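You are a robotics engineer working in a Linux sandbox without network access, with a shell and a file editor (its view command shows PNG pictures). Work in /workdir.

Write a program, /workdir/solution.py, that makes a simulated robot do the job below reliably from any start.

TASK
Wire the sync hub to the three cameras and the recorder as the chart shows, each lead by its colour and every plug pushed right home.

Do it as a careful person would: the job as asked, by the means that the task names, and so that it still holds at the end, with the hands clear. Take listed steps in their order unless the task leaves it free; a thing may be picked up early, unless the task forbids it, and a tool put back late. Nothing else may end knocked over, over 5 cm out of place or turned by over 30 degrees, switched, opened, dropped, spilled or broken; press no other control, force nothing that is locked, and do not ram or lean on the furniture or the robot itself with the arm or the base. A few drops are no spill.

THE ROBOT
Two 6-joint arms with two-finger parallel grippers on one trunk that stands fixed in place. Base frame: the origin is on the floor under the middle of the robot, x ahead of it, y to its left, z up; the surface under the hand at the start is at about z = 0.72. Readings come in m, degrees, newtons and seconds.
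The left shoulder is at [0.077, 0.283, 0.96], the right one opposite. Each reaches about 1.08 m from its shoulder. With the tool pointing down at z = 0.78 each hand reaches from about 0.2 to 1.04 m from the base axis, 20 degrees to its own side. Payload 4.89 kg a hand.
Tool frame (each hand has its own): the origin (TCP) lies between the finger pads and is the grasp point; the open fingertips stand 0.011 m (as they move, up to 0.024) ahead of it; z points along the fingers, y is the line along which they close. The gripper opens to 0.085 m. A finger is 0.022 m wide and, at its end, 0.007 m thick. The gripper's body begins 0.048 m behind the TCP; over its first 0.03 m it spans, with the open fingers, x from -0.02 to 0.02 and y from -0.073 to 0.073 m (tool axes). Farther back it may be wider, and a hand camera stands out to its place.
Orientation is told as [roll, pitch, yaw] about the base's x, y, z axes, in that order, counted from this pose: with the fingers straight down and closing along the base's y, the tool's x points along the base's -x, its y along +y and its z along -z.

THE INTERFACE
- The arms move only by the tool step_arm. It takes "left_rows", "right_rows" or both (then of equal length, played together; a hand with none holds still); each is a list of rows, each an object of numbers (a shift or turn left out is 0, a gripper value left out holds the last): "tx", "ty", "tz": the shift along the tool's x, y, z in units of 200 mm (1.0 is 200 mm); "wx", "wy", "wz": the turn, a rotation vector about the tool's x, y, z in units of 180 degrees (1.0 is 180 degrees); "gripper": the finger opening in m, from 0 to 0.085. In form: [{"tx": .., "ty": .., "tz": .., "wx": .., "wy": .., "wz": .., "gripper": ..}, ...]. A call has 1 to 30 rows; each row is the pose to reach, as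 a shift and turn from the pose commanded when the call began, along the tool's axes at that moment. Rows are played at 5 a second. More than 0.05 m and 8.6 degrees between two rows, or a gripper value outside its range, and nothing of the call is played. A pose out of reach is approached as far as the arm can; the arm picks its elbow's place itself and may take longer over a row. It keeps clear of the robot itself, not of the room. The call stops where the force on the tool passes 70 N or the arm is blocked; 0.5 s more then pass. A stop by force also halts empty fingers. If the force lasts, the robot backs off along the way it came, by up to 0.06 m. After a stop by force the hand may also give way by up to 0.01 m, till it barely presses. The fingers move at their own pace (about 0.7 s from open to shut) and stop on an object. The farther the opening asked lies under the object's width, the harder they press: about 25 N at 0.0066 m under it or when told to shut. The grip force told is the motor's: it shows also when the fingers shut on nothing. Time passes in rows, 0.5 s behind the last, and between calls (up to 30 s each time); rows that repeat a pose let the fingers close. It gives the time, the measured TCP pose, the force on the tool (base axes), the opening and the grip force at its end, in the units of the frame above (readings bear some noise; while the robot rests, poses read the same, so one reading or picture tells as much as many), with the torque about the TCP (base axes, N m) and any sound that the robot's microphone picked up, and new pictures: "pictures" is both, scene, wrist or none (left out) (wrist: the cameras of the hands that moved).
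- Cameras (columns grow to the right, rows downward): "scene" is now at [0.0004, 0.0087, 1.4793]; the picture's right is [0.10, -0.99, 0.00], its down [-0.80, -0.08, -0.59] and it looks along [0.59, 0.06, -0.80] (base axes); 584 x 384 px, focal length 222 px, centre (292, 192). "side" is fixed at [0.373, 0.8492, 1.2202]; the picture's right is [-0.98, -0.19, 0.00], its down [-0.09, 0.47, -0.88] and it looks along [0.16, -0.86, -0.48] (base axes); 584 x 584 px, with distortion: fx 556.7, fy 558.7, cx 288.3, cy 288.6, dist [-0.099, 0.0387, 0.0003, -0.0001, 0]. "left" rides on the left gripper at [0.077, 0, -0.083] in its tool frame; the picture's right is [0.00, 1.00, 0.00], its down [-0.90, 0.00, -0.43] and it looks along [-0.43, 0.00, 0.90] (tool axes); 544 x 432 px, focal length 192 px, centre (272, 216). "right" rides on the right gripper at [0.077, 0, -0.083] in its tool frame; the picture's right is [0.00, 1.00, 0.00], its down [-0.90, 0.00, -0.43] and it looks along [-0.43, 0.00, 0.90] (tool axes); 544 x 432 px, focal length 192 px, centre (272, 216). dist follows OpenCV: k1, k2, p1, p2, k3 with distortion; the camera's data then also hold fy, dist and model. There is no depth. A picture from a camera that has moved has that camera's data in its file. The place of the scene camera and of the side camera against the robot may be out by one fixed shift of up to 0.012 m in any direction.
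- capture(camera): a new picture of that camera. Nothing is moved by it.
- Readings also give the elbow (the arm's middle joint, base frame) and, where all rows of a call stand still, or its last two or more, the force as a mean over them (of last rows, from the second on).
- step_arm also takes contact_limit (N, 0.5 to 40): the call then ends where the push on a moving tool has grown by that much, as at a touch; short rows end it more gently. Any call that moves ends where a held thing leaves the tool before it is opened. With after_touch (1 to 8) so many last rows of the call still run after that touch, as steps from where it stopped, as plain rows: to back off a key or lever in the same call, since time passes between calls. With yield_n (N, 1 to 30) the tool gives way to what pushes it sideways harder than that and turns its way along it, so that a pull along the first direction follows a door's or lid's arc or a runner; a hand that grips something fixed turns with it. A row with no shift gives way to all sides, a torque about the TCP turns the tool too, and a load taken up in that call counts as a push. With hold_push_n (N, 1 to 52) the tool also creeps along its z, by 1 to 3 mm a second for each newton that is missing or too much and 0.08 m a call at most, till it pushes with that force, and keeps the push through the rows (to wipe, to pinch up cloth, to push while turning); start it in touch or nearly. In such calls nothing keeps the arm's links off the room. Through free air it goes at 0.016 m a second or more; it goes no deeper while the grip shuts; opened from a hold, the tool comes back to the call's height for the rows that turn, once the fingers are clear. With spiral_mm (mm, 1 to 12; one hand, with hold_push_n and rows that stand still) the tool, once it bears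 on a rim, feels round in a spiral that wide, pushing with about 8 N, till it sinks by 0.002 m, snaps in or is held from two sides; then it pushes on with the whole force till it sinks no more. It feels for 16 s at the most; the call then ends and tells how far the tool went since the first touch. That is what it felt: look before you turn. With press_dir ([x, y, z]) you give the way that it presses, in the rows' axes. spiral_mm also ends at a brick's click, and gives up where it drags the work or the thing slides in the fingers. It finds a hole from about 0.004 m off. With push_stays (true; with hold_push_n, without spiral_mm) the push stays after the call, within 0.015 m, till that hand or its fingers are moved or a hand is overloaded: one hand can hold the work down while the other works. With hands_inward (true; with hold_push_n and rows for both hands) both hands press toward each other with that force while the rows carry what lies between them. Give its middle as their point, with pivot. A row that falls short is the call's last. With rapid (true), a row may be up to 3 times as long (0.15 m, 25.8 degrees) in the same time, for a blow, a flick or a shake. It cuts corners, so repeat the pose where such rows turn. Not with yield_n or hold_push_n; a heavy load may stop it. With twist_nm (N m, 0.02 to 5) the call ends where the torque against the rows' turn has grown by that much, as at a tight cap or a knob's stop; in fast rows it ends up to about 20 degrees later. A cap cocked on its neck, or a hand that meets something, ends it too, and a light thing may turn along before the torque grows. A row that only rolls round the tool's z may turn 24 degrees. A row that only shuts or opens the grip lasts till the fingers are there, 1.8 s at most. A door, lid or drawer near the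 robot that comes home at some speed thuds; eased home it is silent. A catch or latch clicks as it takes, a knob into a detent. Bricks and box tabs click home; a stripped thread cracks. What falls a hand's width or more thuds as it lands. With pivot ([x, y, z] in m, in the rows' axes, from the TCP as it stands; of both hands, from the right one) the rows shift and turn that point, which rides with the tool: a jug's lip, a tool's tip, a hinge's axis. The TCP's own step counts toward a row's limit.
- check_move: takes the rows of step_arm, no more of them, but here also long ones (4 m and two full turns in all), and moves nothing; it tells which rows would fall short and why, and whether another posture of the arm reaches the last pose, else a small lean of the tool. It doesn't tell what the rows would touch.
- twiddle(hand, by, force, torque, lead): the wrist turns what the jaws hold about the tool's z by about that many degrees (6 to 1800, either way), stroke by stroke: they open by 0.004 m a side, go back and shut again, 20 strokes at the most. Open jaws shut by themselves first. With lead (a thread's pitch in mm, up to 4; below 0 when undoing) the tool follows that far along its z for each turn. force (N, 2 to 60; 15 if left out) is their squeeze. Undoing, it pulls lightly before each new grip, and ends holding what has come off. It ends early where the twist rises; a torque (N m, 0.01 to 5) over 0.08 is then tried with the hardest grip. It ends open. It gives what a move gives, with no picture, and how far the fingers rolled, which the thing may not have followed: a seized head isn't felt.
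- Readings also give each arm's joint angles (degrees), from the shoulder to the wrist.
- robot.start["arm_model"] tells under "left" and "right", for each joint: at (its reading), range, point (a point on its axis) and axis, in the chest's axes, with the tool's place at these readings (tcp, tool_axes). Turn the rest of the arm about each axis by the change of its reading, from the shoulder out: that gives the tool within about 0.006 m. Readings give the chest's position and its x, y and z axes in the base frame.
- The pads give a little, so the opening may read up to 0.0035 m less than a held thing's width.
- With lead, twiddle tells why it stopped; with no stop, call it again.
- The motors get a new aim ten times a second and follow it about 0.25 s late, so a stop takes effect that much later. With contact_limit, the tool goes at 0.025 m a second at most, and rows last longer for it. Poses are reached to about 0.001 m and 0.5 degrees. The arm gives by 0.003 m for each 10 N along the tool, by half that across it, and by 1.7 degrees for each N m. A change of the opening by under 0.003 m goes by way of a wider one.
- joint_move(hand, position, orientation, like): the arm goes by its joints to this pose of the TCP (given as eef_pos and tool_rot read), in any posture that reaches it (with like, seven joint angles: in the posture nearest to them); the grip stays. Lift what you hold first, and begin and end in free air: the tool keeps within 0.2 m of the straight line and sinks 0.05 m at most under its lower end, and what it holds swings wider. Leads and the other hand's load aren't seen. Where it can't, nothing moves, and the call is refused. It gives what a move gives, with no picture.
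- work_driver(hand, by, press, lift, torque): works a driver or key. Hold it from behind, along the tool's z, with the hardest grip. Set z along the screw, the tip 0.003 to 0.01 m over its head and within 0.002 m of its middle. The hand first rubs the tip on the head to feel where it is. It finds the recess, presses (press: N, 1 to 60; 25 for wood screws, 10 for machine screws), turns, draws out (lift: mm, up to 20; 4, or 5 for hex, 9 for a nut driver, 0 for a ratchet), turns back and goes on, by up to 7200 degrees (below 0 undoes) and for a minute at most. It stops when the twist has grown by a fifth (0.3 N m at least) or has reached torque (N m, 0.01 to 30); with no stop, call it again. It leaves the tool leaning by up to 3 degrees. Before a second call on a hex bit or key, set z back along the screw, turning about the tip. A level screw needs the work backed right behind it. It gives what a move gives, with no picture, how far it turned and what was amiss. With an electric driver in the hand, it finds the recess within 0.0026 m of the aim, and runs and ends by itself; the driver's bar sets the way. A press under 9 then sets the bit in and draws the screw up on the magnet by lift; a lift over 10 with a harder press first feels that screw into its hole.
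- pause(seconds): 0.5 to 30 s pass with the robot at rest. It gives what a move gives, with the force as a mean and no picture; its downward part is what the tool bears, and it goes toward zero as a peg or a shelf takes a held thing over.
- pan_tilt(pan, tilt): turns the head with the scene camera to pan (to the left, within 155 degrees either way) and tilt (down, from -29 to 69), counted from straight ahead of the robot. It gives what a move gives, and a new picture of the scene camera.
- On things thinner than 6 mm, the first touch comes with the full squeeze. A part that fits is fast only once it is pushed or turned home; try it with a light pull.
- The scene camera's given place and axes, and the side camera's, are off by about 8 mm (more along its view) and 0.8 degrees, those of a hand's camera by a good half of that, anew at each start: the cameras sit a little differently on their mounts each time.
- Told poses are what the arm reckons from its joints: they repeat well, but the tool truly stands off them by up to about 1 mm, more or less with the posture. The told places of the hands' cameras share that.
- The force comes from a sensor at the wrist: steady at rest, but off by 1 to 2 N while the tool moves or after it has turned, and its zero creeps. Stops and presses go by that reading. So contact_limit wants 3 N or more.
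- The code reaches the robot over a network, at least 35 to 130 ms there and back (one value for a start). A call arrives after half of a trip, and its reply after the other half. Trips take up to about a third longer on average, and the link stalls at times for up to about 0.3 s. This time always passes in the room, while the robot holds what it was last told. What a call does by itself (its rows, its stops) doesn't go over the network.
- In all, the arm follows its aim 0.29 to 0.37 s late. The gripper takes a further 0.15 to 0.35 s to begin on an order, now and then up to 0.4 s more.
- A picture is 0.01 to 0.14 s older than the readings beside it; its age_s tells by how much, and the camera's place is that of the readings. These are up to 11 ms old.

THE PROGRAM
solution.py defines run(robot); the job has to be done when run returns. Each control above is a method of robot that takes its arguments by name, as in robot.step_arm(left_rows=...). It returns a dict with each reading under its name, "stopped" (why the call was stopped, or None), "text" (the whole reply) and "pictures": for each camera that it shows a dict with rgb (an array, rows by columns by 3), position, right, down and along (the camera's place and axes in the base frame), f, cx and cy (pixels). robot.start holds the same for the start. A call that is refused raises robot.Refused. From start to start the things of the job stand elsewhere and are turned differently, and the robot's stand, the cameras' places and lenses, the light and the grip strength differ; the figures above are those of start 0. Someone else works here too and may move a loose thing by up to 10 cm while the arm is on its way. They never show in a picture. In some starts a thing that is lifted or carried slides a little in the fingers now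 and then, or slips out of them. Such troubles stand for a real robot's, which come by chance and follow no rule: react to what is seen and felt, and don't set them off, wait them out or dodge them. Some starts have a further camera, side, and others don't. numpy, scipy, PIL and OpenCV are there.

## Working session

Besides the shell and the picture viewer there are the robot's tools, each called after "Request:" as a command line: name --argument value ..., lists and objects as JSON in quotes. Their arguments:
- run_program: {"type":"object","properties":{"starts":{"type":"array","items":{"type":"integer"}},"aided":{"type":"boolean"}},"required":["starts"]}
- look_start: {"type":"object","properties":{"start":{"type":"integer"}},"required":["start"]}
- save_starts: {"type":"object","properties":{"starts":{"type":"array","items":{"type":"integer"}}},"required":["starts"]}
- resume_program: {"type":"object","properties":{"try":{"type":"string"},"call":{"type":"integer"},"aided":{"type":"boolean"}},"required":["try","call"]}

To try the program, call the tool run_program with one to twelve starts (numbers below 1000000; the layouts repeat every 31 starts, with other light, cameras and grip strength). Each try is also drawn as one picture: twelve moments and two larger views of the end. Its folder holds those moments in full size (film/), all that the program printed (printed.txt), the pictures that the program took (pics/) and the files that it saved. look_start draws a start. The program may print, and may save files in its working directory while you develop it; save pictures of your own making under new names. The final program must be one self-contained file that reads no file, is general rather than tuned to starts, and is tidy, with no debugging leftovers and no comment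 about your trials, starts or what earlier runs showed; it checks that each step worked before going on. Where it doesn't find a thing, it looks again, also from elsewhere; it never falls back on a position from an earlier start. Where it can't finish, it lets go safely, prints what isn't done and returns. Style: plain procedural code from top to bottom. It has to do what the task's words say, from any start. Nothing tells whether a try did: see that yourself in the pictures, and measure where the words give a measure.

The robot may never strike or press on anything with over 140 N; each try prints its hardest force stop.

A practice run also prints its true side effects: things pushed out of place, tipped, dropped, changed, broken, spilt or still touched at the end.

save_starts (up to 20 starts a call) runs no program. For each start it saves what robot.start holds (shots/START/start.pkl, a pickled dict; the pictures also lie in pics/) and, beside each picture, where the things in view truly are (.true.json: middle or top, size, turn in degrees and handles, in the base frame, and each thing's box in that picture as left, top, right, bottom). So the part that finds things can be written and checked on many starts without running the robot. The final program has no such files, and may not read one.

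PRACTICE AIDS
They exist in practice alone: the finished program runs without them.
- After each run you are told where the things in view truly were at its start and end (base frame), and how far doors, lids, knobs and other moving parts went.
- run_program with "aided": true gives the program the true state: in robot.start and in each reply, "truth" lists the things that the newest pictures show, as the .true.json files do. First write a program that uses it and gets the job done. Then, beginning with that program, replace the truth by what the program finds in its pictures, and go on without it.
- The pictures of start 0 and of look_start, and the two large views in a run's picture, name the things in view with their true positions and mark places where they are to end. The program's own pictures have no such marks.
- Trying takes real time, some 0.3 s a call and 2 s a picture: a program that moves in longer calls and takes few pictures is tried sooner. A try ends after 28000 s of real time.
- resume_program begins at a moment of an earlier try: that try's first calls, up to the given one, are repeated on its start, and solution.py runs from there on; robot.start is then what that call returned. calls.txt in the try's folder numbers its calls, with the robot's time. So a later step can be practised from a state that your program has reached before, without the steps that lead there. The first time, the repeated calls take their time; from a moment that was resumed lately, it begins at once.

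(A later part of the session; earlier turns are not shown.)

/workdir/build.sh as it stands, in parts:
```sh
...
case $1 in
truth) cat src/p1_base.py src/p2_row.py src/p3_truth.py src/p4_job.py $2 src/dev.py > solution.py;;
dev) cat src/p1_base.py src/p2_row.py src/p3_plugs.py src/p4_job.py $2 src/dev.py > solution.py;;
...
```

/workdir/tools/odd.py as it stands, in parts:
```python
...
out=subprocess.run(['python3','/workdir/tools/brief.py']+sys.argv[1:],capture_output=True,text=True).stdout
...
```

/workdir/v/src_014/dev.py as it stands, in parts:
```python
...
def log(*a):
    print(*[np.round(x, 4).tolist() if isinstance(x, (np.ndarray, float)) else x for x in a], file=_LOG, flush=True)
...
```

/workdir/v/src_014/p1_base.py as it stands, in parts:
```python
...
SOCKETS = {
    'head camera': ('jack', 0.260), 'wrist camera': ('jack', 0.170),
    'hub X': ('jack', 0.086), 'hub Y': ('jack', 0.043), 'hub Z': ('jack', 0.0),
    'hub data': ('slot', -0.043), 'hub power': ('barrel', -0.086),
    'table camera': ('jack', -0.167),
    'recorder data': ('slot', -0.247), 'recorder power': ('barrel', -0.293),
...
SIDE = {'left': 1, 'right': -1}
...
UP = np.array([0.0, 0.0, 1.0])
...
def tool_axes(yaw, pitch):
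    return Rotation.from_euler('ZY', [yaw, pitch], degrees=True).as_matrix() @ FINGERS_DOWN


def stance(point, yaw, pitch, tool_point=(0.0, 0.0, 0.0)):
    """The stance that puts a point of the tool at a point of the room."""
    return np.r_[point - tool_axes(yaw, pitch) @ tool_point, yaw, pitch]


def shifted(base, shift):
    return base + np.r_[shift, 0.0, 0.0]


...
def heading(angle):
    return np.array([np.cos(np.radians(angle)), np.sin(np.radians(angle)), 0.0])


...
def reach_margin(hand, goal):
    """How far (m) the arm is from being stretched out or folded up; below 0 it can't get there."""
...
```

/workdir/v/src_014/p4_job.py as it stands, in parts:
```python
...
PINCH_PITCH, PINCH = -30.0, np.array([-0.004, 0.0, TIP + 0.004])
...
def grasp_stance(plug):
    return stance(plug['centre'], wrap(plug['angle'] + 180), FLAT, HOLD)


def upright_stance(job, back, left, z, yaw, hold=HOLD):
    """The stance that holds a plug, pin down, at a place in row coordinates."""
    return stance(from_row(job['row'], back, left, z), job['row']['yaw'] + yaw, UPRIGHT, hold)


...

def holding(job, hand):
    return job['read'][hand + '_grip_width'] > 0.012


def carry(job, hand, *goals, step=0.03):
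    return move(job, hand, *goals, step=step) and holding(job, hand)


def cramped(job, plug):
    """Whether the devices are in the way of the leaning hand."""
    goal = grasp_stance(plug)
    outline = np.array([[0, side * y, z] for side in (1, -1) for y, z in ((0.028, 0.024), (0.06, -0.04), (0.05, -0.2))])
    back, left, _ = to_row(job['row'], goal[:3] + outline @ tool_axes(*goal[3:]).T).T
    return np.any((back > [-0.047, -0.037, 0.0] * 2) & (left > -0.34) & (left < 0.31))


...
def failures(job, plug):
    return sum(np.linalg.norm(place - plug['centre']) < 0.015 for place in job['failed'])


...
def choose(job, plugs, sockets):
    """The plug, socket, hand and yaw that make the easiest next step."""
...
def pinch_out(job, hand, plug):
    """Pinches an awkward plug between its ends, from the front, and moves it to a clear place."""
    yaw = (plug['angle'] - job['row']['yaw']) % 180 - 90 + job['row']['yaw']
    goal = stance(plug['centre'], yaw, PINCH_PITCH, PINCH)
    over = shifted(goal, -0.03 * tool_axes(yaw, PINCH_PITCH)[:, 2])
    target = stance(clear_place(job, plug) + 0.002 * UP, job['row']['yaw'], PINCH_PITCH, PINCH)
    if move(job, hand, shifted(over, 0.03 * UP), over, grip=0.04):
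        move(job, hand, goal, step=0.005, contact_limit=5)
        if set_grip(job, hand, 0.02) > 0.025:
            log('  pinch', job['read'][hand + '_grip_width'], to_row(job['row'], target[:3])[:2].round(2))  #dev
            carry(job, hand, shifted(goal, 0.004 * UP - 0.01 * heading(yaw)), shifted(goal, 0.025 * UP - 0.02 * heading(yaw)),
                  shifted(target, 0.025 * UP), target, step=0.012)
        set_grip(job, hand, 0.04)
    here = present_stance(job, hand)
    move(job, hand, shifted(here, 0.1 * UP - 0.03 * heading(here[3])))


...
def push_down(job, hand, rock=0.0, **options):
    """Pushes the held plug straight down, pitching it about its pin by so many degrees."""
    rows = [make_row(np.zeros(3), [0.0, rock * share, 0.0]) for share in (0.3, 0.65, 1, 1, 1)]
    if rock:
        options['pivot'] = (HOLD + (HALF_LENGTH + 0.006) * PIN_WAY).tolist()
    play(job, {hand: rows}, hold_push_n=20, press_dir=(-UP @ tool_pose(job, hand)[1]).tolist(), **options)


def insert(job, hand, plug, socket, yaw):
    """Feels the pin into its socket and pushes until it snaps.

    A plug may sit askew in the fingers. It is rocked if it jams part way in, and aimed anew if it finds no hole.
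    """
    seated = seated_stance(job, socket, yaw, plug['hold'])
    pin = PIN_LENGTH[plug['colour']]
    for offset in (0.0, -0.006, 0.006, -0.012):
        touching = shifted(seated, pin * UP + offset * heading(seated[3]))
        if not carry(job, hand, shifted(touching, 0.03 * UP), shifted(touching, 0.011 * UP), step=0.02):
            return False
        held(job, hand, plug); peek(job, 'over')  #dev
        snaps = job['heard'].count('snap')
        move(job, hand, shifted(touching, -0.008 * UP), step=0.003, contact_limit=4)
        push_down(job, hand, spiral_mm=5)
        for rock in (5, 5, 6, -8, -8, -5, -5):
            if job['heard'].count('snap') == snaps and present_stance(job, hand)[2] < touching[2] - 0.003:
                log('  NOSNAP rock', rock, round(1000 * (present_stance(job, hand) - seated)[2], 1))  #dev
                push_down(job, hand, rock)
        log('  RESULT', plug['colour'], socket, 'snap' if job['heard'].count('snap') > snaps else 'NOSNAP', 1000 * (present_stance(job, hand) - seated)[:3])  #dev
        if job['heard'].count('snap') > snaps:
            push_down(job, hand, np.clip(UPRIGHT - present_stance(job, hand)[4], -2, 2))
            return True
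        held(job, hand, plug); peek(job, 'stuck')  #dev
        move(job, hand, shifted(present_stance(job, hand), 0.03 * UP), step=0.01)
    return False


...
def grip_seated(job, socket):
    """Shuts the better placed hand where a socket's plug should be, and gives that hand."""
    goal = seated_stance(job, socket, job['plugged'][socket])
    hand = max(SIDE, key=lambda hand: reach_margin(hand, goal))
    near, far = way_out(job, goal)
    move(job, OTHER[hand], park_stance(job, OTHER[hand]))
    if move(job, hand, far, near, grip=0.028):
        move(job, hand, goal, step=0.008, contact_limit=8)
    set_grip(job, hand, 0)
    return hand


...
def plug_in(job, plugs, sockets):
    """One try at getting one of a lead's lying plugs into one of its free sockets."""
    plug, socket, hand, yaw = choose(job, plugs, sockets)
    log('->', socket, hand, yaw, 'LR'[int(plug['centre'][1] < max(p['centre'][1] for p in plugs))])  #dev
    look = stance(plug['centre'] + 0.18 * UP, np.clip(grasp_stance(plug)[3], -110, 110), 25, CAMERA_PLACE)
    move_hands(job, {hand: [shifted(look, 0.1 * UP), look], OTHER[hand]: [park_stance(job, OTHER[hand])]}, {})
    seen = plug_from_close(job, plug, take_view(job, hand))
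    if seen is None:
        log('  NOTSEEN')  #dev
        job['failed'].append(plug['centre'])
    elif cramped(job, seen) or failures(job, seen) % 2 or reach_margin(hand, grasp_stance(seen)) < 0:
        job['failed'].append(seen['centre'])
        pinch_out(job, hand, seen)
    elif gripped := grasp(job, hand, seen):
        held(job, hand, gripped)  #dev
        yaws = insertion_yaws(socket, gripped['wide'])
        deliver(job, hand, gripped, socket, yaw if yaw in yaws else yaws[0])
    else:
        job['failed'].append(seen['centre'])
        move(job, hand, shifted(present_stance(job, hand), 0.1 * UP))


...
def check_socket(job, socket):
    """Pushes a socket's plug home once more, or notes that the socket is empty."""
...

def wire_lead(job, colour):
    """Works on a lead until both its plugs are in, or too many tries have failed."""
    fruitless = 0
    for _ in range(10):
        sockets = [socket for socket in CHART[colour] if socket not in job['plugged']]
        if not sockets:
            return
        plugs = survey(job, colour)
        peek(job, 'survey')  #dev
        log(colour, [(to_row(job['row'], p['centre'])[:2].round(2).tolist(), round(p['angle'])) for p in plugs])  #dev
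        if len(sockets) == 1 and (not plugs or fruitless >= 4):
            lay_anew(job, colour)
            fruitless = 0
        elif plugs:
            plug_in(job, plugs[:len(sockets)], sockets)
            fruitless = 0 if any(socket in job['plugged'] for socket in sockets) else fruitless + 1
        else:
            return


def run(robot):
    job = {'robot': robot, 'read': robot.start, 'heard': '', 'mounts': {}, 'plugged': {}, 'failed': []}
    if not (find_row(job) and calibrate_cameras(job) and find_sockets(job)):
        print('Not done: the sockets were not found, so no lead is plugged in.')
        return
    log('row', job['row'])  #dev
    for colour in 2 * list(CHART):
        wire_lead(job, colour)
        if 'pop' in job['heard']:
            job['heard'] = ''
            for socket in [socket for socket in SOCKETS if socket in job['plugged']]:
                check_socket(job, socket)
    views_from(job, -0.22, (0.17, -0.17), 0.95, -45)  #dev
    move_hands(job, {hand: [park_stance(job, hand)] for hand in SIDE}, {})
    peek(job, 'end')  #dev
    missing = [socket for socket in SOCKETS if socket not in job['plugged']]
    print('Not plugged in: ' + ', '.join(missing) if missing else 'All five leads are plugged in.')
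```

```bash
cd /workdir && cat src/p2_row.py src/p3_plugs.py
```

```text
# ---------------------------------------------------------------- cameras

# Straight edges of the open gripper's outline, on its +y half (tool frame, mm).
GRIPPER_EDGES = np.array([
    [[9.8, 43.3, 10.2], [9.4, 49.3, 11.1]],
    [[-3.7, 42.8, 11.8], [6.0, 42.8, 11.8]],
    [[-11.0, 43.0, -21.7], [-11.0, 43.1, 7.4]],
    [[10.3, 8.7, -47.6], [10.3, 14.5, -47.6]],
    [[10.3, 0.9, -49.5], [10.2, 6.8, -47.8]],
    [[12.7, 74.0, -39.5], [12.9, 73.0, -46.5]],
    [[7.1, 62.4, -30.4], [7.1, 67.5, -32.3]],
    [[7.9, 55.7, -4.1], [7.6, 56.1, -20.4]],
]) / 1000


def take_view(job, camera):
    """A picture with its camera's place; for a hand camera, by its calibrated mount."""
    picture = job['robot'].capture(camera=camera)['pictures'][camera]
    view = {'camera': camera, 'rgb': np.asarray(picture['rgb']), 'f': picture['f'],
            'centre': np.array([picture['cx'], picture['cy']]) - 0.5,
            'place': np.array(picture['position']),
            'axes': np.c_[picture['right'], picture['down'], picture['along']]}
    if camera in job['mounts']:
        place, axes = tool_pose(job, camera)
        mount = job['mounts'][camera]
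        view.update(place=place + axes @ mount['place'], axes=axes @ mount['axes'], tool=(place, axes))
    return view


def project(view, points):
    local = (points - view['place']) @ view['axes']
    return local[..., :2] / np.maximum(local[..., 2:], 1e-3) * view['f'] + view['centre']


def point_at_height(view, pixel, z):
    ray = view['axes'] @ np.r_[(pixel - view['centre']) / view['f'], 1.0]
    return view['place'] + ray * (z - view['place'][2]) / ray[2]


def sample(image, pixels):
    return ndimage.map_coordinates(image, [pixels[..., 1], pixels[..., 0]], order=1, mode='nearest')


def grey(view):
    return cv2.cvtColor(view['rgb'], cv2.COLOR_RGB2GRAY).astype(np.float32)


def gripper_outline(view, error):
    """The mount for a mounting error, and there the outline's pixels with their outward normals."""
    mount = dict(view, place=CAMERA_PLACE + CAMERA_AXES @ error[:3],
                 axes=CAMERA_AXES @ Rotation.from_rotvec(error[3:]).as_matrix())
    ends = project(mount, np.concatenate([GRIPPER_EDGES, GRIPPER_EDGES[:, ::-1] * [1, -1, 1]]))
    span = ends[:, 1] - ends[:, 0]
    pixels = ends[:, :1] + np.linspace(0, 1, 7)[:, None] * span[:, None]
    normals = span[:, ::-1] * [1, -1] / np.linalg.norm(span, axis=1, keepdims=True)
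    return mount, pixels.reshape(-1, 2), np.repeat(normals, 7, axis=0)


def fit_mount(views):
    """Where a hand camera truly sits on its tool, from the outline of the dark, open gripper."""
    view = views[0]
    image = np.max([grey(v) for v in views], axis=0)
    image = np.minimum(image, np.percentile(image[:len(image) // 2], 20))
    soft = cv2.GaussianBlur(np.log(image + 10), (0, 0), 2.0)

    def contrast(shift):
        _, pixels, normals = gripper_outline(view, np.r_[shift, 0, 0, 0])
        return np.sum(sample(soft, pixels + 3 * normals) - sample(soft, pixels - 3 * normals))

    across = np.arange(-0.016, 0.017, 0.002)
    error = np.r_[max(itertools.product(across, across, np.arange(-0.024, 0.025, 0.003)), key=contrast), 0, 0, 0]
    sharp = cv2.GaussianBlur(image, (0, 0), 0.7)
    for reach in (6, 3, 2):
        _, pixels, normals = gripper_outline(view, error)
        steps = np.arange(-reach, reach + 0.1, 0.25)
        lines = pixels[:, None] + steps[:, None] * normals[:, None]
        rise = sample(sharp, lines + 0.5 * normals[:, None]) - sample(sharp, lines - 0.5 * normals[:, None])
        peak = np.maximum(rise - 0.7 * rise.max(axis=1, keepdims=True), 1e-9)
        edges = pixels + normals * (peak @ steps / peak.sum(axis=1))[:, None]
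        seen = (rise.max(axis=1) > 4) & np.all((lines > 1) & (lines < np.array(image.shape[::-1]) - 2), axis=(1, 2))

        def misfit(change):
            _, pixels, normals = gripper_outline(view, error + change)
            return np.r_[np.sum((edges - pixels) * normals, axis=1)[seen], 100 * (error + change)[3:]]

        fit = least_squares(misfit, np.zeros(6), loss='soft_l1', f_scale=0.4, x_scale=0.001)
        error = error + fit.x
    if np.sum(np.abs(fit.fun) < 0.8) < 0.5 * len(edges):
        return None
    return gripper_outline(view, error)[0]


# ---------------------------------------------------------------- the row of devices
# Row coordinates: behind the line of sockets, left of the hub's middle, height over the floor.

def from_row(row, back, left, z):
    back, left, z = (a[..., None] for a in np.broadcast_arrays(back, left, z))
    return row['origin'] + back * heading(row['yaw']) + left * heading(row['yaw'] + 90) + z * UP


def to_row(row, points):
    return (points - row['origin']) @ np.c_[heading(row['yaw']), heading(row['yaw'] + 90), UP]


def row_through(points, lefts):
    """The row that has the given points at the given places along it, and their misfits."""
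    along = (lefts - lefts.mean()) @ (points - points.mean(axis=0))
    yaw = wrap(bearing(along) - 90)
    origins = (points - np.outer(lefts, heading(yaw + 90))) * [1, 1, 0]
    return {'origin': origins.mean(axis=0), 'yaw': yaw}, np.linalg.norm(origins - origins.mean(axis=0), axis=1)


def rough_row(view):
    """The row of devices, from its three blue cameras."""
    red, green, blue = cv2.split(cv2.GaussianBlur(view['rgb'], (0, 0), 0.8).astype(np.float32) + 4)
    lefts = np.array([left for name, (_, left) in SOCKETS.items() if 'camera' in name])
    best, least = None, 0.02
    for ratio in (1.3, 1.45, 1.6):
        mask = (blue > ratio * green) & (blue > ratio ** 2 * red) & (blue > 35)
        mask = cv2.morphologyEx(mask.astype(np.uint8), cv2.MORPH_CLOSE, np.ones((3, 1)))
        _, _, stats, middles = cv2.connectedComponentsWithStats(mask)
        points = []
        for area, middle in zip(stats[1:, cv2.CC_STAT_AREA], middles[1:]):
            point = point_at_height(view, middle, TOP_Z - 0.007)
            if 0.035 < np.sqrt(area) * np.linalg.norm(point - view['place']) / view['f'] < 0.1:
                points.append(point)
        for three in itertools.permutations(points, 3):
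            row, misfits = row_through(np.array(three), lefts)
            if abs(row['yaw']) < 35 and misfits.max() < least:
                best, least = row, misfits.max()
    return best


def socket_template(kind, cell):
    """A socket from above: a light rim round a dark hole."""
    x, y = np.meshgrid(*(np.arange(-n, n + 1) * cell * 1000 for n in
                         {'jack': (13, 13), 'barrel': (15, 15), 'slot': (21, 15)}[kind]), indexing='ij')
    outside = {'jack': np.hypot(x, y) - 2.7, 'barrel': np.hypot(x, y) - 3.7,
               'slot': np.maximum(abs(x) - 7, abs(y) - 3.25)}[kind]
    return (np.exp(-outside ** 2 / 0.5) - 0.5 / (1 + np.exp(4 * outside))).astype(np.float32)


def exact_row(row, views):
    """The row of devices, from the sockets in close views."""
    cell = 0.0005
    backs, lefts = np.arange(-0.05, 0.08, cell), np.arange(-0.36, 0.33, cell)
    grid = from_row(row, backs[:, None], lefts, TOP_Z)
    matches = {kind: np.zeros(grid.shape[:2], np.float32) for kind, _ in SOCKETS.values()}
    for view in views:
        pixels = project(view, grid).astype(np.float32)
        image = cv2.remap(grey(view), pixels, None, cv2.INTER_CUBIC)
        usable = np.all(abs(pixels - view['centre']) < view['centre'] - 15, axis=2)
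        usable &= np.linalg.norm(grid - view['place'], axis=2) < 0.22
        for kind in matches:
            template = socket_template(kind, cell)
            match = np.pad(cv2.matchTemplate(image, template, cv2.TM_CCOEFF_NORMED),
                           [(n // 2, n // 2) for n in template.shape])
            matches[kind] += usable * np.maximum(match, 0) ** 4
    spread = {kind: cv2.GaussianBlur(np.minimum(m, 0.2), (0, 0), 2) for kind, m in matches.items()}
    trials = []
    for slant in np.radians(np.arange(-3, 3.1, 0.25)):
        offsets = [np.round(np.array([-slant * left, left]) / cell).astype(int) for _, left in SOCKETS.values()]
        votes = sum(np.roll(spread[kind], -offset, (0, 1)) for (kind, _), offset in zip(SOCKETS.values(), offsets))
        votes *= abs(lefts) < 0.05
        trials.append((votes.max(), np.unravel_index(votes.argmax(), votes.shape) + np.array(offsets)))
    found = []
    for (kind, left), (i, j) in zip(SOCKETS.values(), max(trials, key=lambda trial: trial[0])[1]):
        window = np.s_[max(i - 5, 0):max(i + 6, 0), j - 5:j + 6]
        match = matches[kind][window]
        if match.size and match.max() > 0.04:
            weights = np.maximum(match - 0.3 * match.max(), 0)
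            found.append((np.tensordot(weights, grid[window], 2) / weights.sum(), left))
    if len(found) < 7:
        return None
    row, misfits = row_through(*map(np.array, zip(*found)))
    return row if np.median(misfits) < 0.0012 else None


def camera_stance(job, back, left, z, pitch):
    """The stance that puts a hand's camera at a place in row coordinates."""
    return stance(from_row(job['row'], back, left, z), job['row']['yaw'], pitch, CAMERA_PLACE)


def views_from(job, back, lefts, z, pitch):
    """A view from each hand, side by side and with open fingers."""
    move_hands(job, {hand: [camera_stance(job, back, left, z, pitch)] for hand, left in zip(SIDE, lefts)},
               dict.fromkeys(SIDE, OPEN))
    return [take_view(job, hand) for hand in SIDE]


def find_row(job):
    """Finds the devices roughly with the head's camera, the arms spread out of its sight."""
    move_hands(job, {'left': [np.array([0.42, 0.6, 1.05, 0, 0])], 'right': [np.array([0.35, -0.75, 1.05, 0, 0])]}, {})
    job['row'] = rough_row(take_view(job, 'scene'))
    for pan, tilt in ((0, 45), (-20, 45), (20, 45), (-8, 60), (-8, 32)):
        if job['row'] is None:
            job['robot'].pan_tilt(pan=pan, tilt=tilt)
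            job['row'] = rough_row(take_view(job, 'scene'))
    return job['row'] is not None


def calibrate_cameras(job):
    """Finds both hand cameras' mounts, with the grippers seen against the light bench."""
    views = views_from(job, -0.25, (0.2, -0.2), 1.08, 0)
    job['row'] = rough_row(views[0]) or job['row']
    for back, left in ((-0.30, 0.2), (-0.34, 0.14), (-0.26, 0.26)):
        views += views_from(job, back, (left, -left), 0.89, 10)
        mounts = {hand: fit_mount([view for view in views if view['camera'] == hand]) for hand in SIDE}
        if all(mounts.values()):
            job['mounts'] = mounts
            return True
    return False


def find_sockets(job):
    """Makes the row exact, from close views of its sockets."""
    views = []
    for back, shift in ((-0.10, 0.0), (-0.085, 0.03), (-0.115, -0.03)):
        for lefts in np.array([[0.26, -0.08], [0.10, -0.24]]) + shift:
            views += views_from(job, back, lefts, 0.89, -15)
        row = exact_row(job['row'], views)
        if row:
            job['row'] = row
            return True
    return False


# ---------------------------------------------------------------- finding plugs
# A plug is its colour, the centre of its body and the bearing of its pin.

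SURVEY_CELL = 0.0015
# What hides the bench: the devices (row coordinates) and the open gripper's +y half (tool frame).
DEVICE_BOXES = [((-0.037, 0.1), (-0.319, 0.29), (BENCH_Z, TOP_Z))]
DEVICE_BOXES += [((-0.047, 0.0), (left - 0.013, left + 0.013), (BENCH_Z + 0.008, TOP_Z - 0.008))
                 for name, (_, left) in SOCKETS.items() if 'camera' in name]
GRIPPER_BOXES = [((-0.012, 0.012), (0.0415, 0.057), (-0.025, 0.013)),
                 ((-0.02, 0.012), (0.036, 0.075), (-0.07, -0.024)),
                 ((-0.03, 0.012), (0.0, 0.075), (-0.11, -0.046))]


def colour_scores(view, grid, usable):
    """For each lead, how much each point of a grid has its colour: 0 for bare bench, 1 for a plug."""
    pixels = project(view, grid).astype(np.float32)
    image = cv2.remap(view['rgb'], pixels, None, cv2.INTER_LINEAR)
    _, nearest = ndimage.distance_transform_edt(~ndimage.binary_erosion(usable, iterations=3), return_indices=True)
    mirrored = np.clip(2 * nearest - np.indices(usable.shape), 0, np.array(usable.shape)[:, None, None] - 1)
    filled = np.where(usable[..., None], image, np.median(image[usable], axis=0).astype(np.uint8))[tuple(mirrored)]
    size = int(0.04 / np.linalg.norm(grid[0, 1] - grid[0, 0])) * 2 + 1
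    red, green, blue = cv2.split(image / (cv2.medianBlur(filled, size) + np.float32(1)))
    least, most = np.min([red, green, blue], axis=0), np.max([red, green, blue], axis=0)
    scores = {'white': (least - 1.08 - np.maximum(most - least - 0.15, 0)) / 0.2,
              'black': (0.72 - most - np.maximum(most - least - 0.05, 0) * 1.5) / 0.25,
              'green': (np.minimum(green - red, 1.3 * (green - blue)) - 0.05) / 0.3,
              'yellow': (green - blue - 3 * np.maximum(green - 0.9 * red, 0) - 0.1) / 0.5,
              'red': (red - green - 1.2 * abs(green - blue) - 0.07) / 0.42}
    return {colour: np.clip(score, 0, 1) * usable for colour, score in scores.items()}


def behind_boxes(eye, points, boxes):
    """Which points of a grid the boxes hide from an eye."""
    rays = np.moveaxis(points - eye + 1e-9, -1, 0).astype(np.float32, order='C')
    hidden = False
    for box in boxes:
        low, high = np.float32(np.transpose(box) - eye)[..., None, None] / rays
        hidden |= np.minimum(low, high).max(axis=0, initial=0) < np.maximum(low, high).min(axis=0, initial=1)
    return hidden


def bench_scores(job, view, grid):
    """The colour scores of a grid over the bench, left at 0 where the view doesn't show the bench."""
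    hidden = np.any(abs(project(view, grid) - view['centre']) > view['centre'], axis=2)
    hidden |= behind_boxes(to_row(job['row'], view['place']), to_row(job['row'], grid), DEVICE_BOXES)
    place, axes = view['tool']
    for half in (axes, axes * [1, -1, 1]):
        hidden |= behind_boxes((view['place'] - place) @ half, (grid - place) @ half, GRIPPER_BOXES)
    if hidden.mean() > 0.9:
        return dict.fromkeys(CHART, np.zeros(hidden.shape, np.float32))
    return colour_scores(view, grid, ~hidden)


def plug_template(angle, cell, slack):
    """Weights that give 1 on a plug's body with nothing of its colour beside it."""
    steps = np.arange(-int(0.03 / cell), int(0.03 / cell) + 1) * cell
    along = abs(steps[:, None] * np.cos(angle) + steps * np.sin(angle))
    across = abs(steps * np.cos(angle) - steps[:, None] * np.sin(angle))
    outside = np.maximum(along - HALF_LENGTH, across - HALF_HEIGHT)
    body = np.clip(0.5 - outside / cell, 0, 1)
    rim = np.clip(1 - abs(outside - slack) / 0.003, 0, 1) * (across > 0.005)
    return (body / body.sum() - rim / rim.sum()).astype(np.float32)


def cable_strength(score, cell, index, angle):
    """How plainly a cable leaves the plug at this index in this direction."""
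    along = np.arange(0.024, 0.066, 0.004)[:, None]
    across = np.linspace(-1, 1, 15) * (0.3 * along - 0.002)
    points = np.stack([along * np.sin(angle) + across * np.cos(angle), along * np.cos(angle) - across * np.sin(angle)], -1)
    return min(2 * np.median(sample(score, index[::-1] + points / cell).max(axis=1)), 1.0)


def plugs_in(job, colour, grid, score, slack):
    """The plugs of a colour on a grid that runs along the row's axes, the plainest first."""
    cell = np.linalg.norm(grid[0, 1] - grid[0, 0])
    angles = np.radians(np.arange(0, 180, 10))
    soft = cv2.GaussianBlur(score, (0, 0), 0.001 / cell)
    fits = np.array([cv2.filter2D(soft, -1, plug_template(angle, cell, slack), borderType=cv2.BORDER_CONSTANT)
                     for angle in angles])
    best = fits.max(axis=0)
    plugs = []
    for index in np.argwhere((best > 0.58) & (best == ndimage.maximum_filter(best, int(0.028 / cell)))):
        near = np.s_[max(index[0] - 4, 0):index[0] + 5, max(index[1] - 4, 0):index[1] + 5]
        weights = np.maximum(fits[(slice(None), *near)] - best[tuple(index)] + 0.08, 0)
        centre = np.tensordot(weights.sum(axis=0), grid[near], 2) / weights.sum()
        axis = np.angle(weights.sum(axis=(1, 2)) @ np.exp(2j * angles)) / 2
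        (cable, away), (stray, _) = sorted([(cable_strength(score, cell, index, a), a) for a in (axis, axis + np.pi)], reverse=True)
        angle = wrap(job['row']['yaw'] + np.degrees(away) + 180)
        if colour == 'white':
            centre -= 0.003 * heading(angle)  # Its broad, bright blade passes for part of the body.
        if cable > 0.3:
            plugs.append({'colour': colour, 'centre': np.r_[centre[:2], BENCH_Z + HALF_HEIGHT], 'angle': angle,
                          'dbg': (best[tuple(index)], cable, stray),  #dev
                          'plainness': best[tuple(index)] + 0.3 * (cable - stray)})
    return sorted(plugs, key=lambda plug: -plug['plainness'])


def plugs_on_bench(job, colour, views):
    """The plugs of a colour in views from high above; notes where the other leads lie."""
    grid = from_row(job['row'], np.arange(-0.5, 0.03, SURVEY_CELL)[:, None], np.arange(-0.53, 0.53, SURVEY_CELL),
                    BENCH_Z + 0.009)
    found, others = [], np.zeros(grid.shape[:2], bool)
    for view in views:
        scores = bench_scores(job, view, grid)
        steep = np.linalg.norm((grid - view['place'])[..., :2], axis=2) < view['place'][2] - BENCH_Z
        found += plugs_in(job, colour, grid, scores.pop(colour) * steep, 0.006)
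        others |= steep & (np.max(list(scores.values()), axis=0) > 0.5)
    job['others'] = grid[others]
    plugs = []
    for plug in sorted(found, key=lambda plug: -plug['plainness']):
        if all(np.linalg.norm(plug['centre'] - other['centre']) > 0.02 for other in plugs):
            plugs.append(plug)
    return plugs


def plug_from_close(job, plug, view):
    """The plug as a close view shows it, or None if it isn't there."""
    back, left, _ = to_row(job['row'], plug['centre'])
    steps = np.arange(-0.08, 0.08, 0.0008)
    grid = from_row(job['row'], back + steps[:, None], left + steps, BENCH_Z + 0.009)
    plugs = plugs_in(job, plug['colour'], grid, bench_scores(job, view, grid)[plug['colour']], 0.004)
    return next((seen for seen in plugs if np.linalg.norm(seen['centre'] - plug['centre']) < 0.03), None)


def survey(job, colour):
    """A lead's plugs that lie on the bench; looks from other places while it sees none."""
    for back, left, z in ((-0.25, 0.2, 1.1), (-0.32, 0.11, 1.03), (-0.2, 0.33, 1.05)):
        plugs = plugs_on_bench(job, colour, views_from(job, back, (left, -left), z, 5))
        if plugs:
            return plugs
    return []
```

```bash
cd /workdir && python3 - <<'EOF'
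import re
p='src/p4_job.py'
s=open(p).read()
s=s.replace('''def upright_stance(job, back''','''def pinch_stance(job, plug):
    yaw = (plug['angle'] - job['row']['yaw']) % 180 - 90 + job['row']['yaw']
    return stance(plug['centre'], yaw, PINCH_PITCH, PINCH)


def upright_stance(job, back''',1)
s=s.replace('''def holding(job, hand):''','''def better_hand(goal):
    return max(SIDE, key=lambda hand: reach_margin(hand, goal))


def holding(job, hand):''',1)
s=s.replace('''    yaw = (plug['angle'] - job['row']['yaw']) % 180 - 90 + job['row']['yaw']
    goal = stance(plug['centre'], yaw, PINCH_PITCH, PINCH)
    over = shifted(goal, -0.03 * tool_axes(yaw, PINCH_PITCH)[:, 2])
''','''    goal = pinch_stance(job, plug)
    away = -heading(goal[3])
    over = shifted(goal, -0.03 * tool_axes(*goal[3:])[:, 2])
''',1)
s=s.replace('''            carry(job, hand, shifted(goal, 0.004 * UP - 0.01 * heading(yaw)), shifted(goal, 0.025 * UP - 0.02 * heading(yaw)),
''','''            carry(job, hand, shifted(goal, 0.004 * UP + 0.01 * away), shifted(goal, 0.025 * UP + 0.02 * away),
''',1)
s=s.replace('''    hand = max(SIDE, key=lambda hand: reach_margin(hand, goal))
    near, far''','''    hand = better_hand(goal)
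    near, far''',1)
s=s.replace('''    plug, socket, hand, yaw = choose(job, plugs, sockets)
''','''    plug, socket, hand, yaw = choose(job, plugs, sockets)
    awkward = cramped(job, plug) or failures(job, plug) % 2 or reach_margin(hand, grasp_stance(plug)) < 0
    if awkward:
        hand = better_hand(pinch_stance(job, plug))
''',1)
s=s.replace('''    elif cramped(job, seen) or failures(job, seen) % 2 or reach_margin(hand, grasp_stance(seen)) < 0:
''','''    elif awkward or cramped(job, seen):
''',1)
s=s.replace('''                push_down(job, hand, rock)
        log(''','''                job['doubtful'].add(socket)
                push_down(job, hand, rock)
        log(''',1)
s=s.replace('''    job = {'robot': robot, 'read': robot.start, 'heard': '', 'mounts': {}, 'plugged': {}, 'failed': []}
''','''    job = {'robot': robot, 'read': robot.start, 'heard': '', 'mounts': {},
           'plugged': {}, 'doubtful': set(), 'failed': []}
''',1)
s=s.replace('''        if 'pop' in job['heard']:
            job['heard'] = ''
            for socket in [socket for socket in SOCKETS if socket in job['plugged']]:
                check_socket(job, socket)
''','''        check_doubtful(job)
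''',1)
s=s.replace('''def wire_lead(job, colour):''','''def check_doubtful(job):
    """Checks the plugs that went in askew, and all plugs if one was heard to come out."""
    doubtful = SOCKETS if 'pop' in job['heard'] else job['doubtful']
    job.update(heard='', doubtful=set())
    for socket in SOCKETS:
        if socket in doubtful and socket in job['plugged']:
            check_socket(job, socket)


def wire_lead(job, colour):''',1)
open(p,'w').write(s)
EOF
./build.sh dev; cat src/dev.py; cat tools/final.py; cat tools/odd.py
```

```text
938 solution.py


# ======== dev only
import pickle as _pickle, sys as _sys, time as _time, traceback as _tb
_V = []
_LOG = open('log.txt', 'w')
_N = [0]
def log(*a):
    print(*[np.round(x, 4).tolist() if isinstance(x, (np.ndarray, float)) else x for x in a], file=_LOG, flush=True)
def _who():
    f = _sys._getframe(2); n = []
    while f and f.f_code.co_name not in ('run', '_run'):
        if f.f_code.co_name not in ('move', 'move_hands', 'w', '<listcomp>', '<dictcomp>'): n.append(f.f_code.co_name)
        f = f.f_back
    return '<'.join(n[:2])
_take_view, _play, _run = take_view, play, run
class _Robot:
    def __init__(s, r): s.r = r; s.truth = None
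    def __getattr__(s, k):
        a = getattr(s.r, k)
        if k in ('start', 'Refused'): return a
        def call(**kw):
            _N[0] += 1
            r = a(**kw)
            if k == 'capture': s.truth = r.get('truth')
            return r
        return call
def take_view(job, camera):
    v = _take_view(job, camera)
    v['truth'] = job['robot'].truth; v['n'] = len(_V)
    _V.append(dict({k: x for k, x in v.items() if k != 'rgb'}, tag=_who(), call=_N[0], row=job.get('row'), now=job.get('now'), plugged=dict(job.get('plugged', {})),
                   read={k: x for k, x in job['read'].items() if k not in ('pictures', 'arm_model', 'text', 'truth')}))
    log('  #%d view %d' % (_N[0], len(_V) - 1), camera, _V[-1]['tag'])
    return v
def play(job, rows, **o):
    ok = _play(job, rows, **o); r = job['read']
    log('  #%d t%.0f %s' % (_N[0], r['time'], _who()), *['%s %s %s F%s w%.1f' % (h[0], (np.array(r[h + '_eef_pos']) * 1000).round(1).tolist(), r[h + '_tool_rot'], r[h + '_contact_force'], r[h + '_grip_width'] * 1000) for h in rows],
        'HEARD ' + str(r['heard']) if r.get('heard') else '', 'STOP ' + r['stopped'][11:90] if r['stopped'] else '')
    return ok
def run(robot):
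    t = _time.process_time()
    try:
        _run(_Robot(robot))
    except Exception:
        log(_tb.format_exc()); raise
    finally:
        _pickle.dump(_V, open('views.pkl', 'wb')); log('cpu', _time.process_time() - t)
def peek(job, tag='', camera='side'):
    take_view(job, camera if camera in job['robot'].start['pictures'] else 'scene'); _V[-1]['tag'] = tag
def held(job, hand, plug):
    v = take_view(job, hand); p, R = tool_pose(job, hand); colour = plug['colour']
    for t in v['truth'] or []:
        if t['name'] == colour + ' plug' and np.linalg.norm(t['centre'] - p) < 0.06:
            q = R.T @ (t['centre'] - p) - plug['hold']
            log('  in hand: pin %.1f y %.1f top %.1f' % (q @ PIN_WAY * 1000 - (PIN_LENGTH[colour] - 0.010) * 500, q[1] * 1000, q @ TOP_WAY * 1000), t['yaw'], t['tilt'])
# final seat (z-770 / tilt) of each socket, aided runs
import sys;sys.path.insert(0,'/workdir/tools')
from lib import *
exec(open('/workdir/src/p1_base.py').read())
for a in sys.argv[1:]:
 for run in sorted(glob.glob('/workdir/runs/'+a)):
  V=pickle.load(open(run+'/views.pkl','rb'));H={}
  for v in V[-3:]:
    for t in v['truth'] or []:
        if 'plug' in t['name']:
            q=np.array(t['centre'])-v['row']['origin']
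            for s,(k,l) in SOCKETS.items():
                if np.hypot(q[0],q[1]-l)<0.005 and q[2]<0.786: H[s]='%s%.1f/%d'%(t['name'][0],q[2]*1000-770,t['tilt'])
  print(run[14:],' '.join(H.get(s,'------') for s in SOCKETS))
# odd.py 'run glob': only the unusual steps of each run
import sys,re,glob,subprocess
out=subprocess.run(['python3','/workdir/tools/brief.py']+sys.argv[1:],capture_output=True,text=True).stdout
for l in out.splitlines():
    if l.startswith('=='): print(l); done={}; continue
    if l.startswith('cpu'): continue
    hs=[list(map(float,h)) for h in re.findall(r'\|h (\S+) (\S+) (\S+) \S+ (\d+)',l)]
    c=l.split(' ')[0]; n=l.split('->')[0].count('(')
    odd=re.search('NO|pinch|thud|pop|stop|ANEW|CHECK|Error',l) or '|snap' not in l or any(max(map(abs,h[:3]))>3 for h in hs) or hs and hs[-1][3]>7 or n!=2-done.get(c,0)
    if '|snap' in l and 'ANEW' not in l: done[c]=done.get(c,0)+1
    if odd: print('  ',re.sub(r'\|close \[\[-?[0-2]\.0, -?[0-2]\.0\], -?[0-4]\] ','',l).replace('.0,',',').replace('.0 ',' ').replace('recorder','rec').replace(' camera',''))
```

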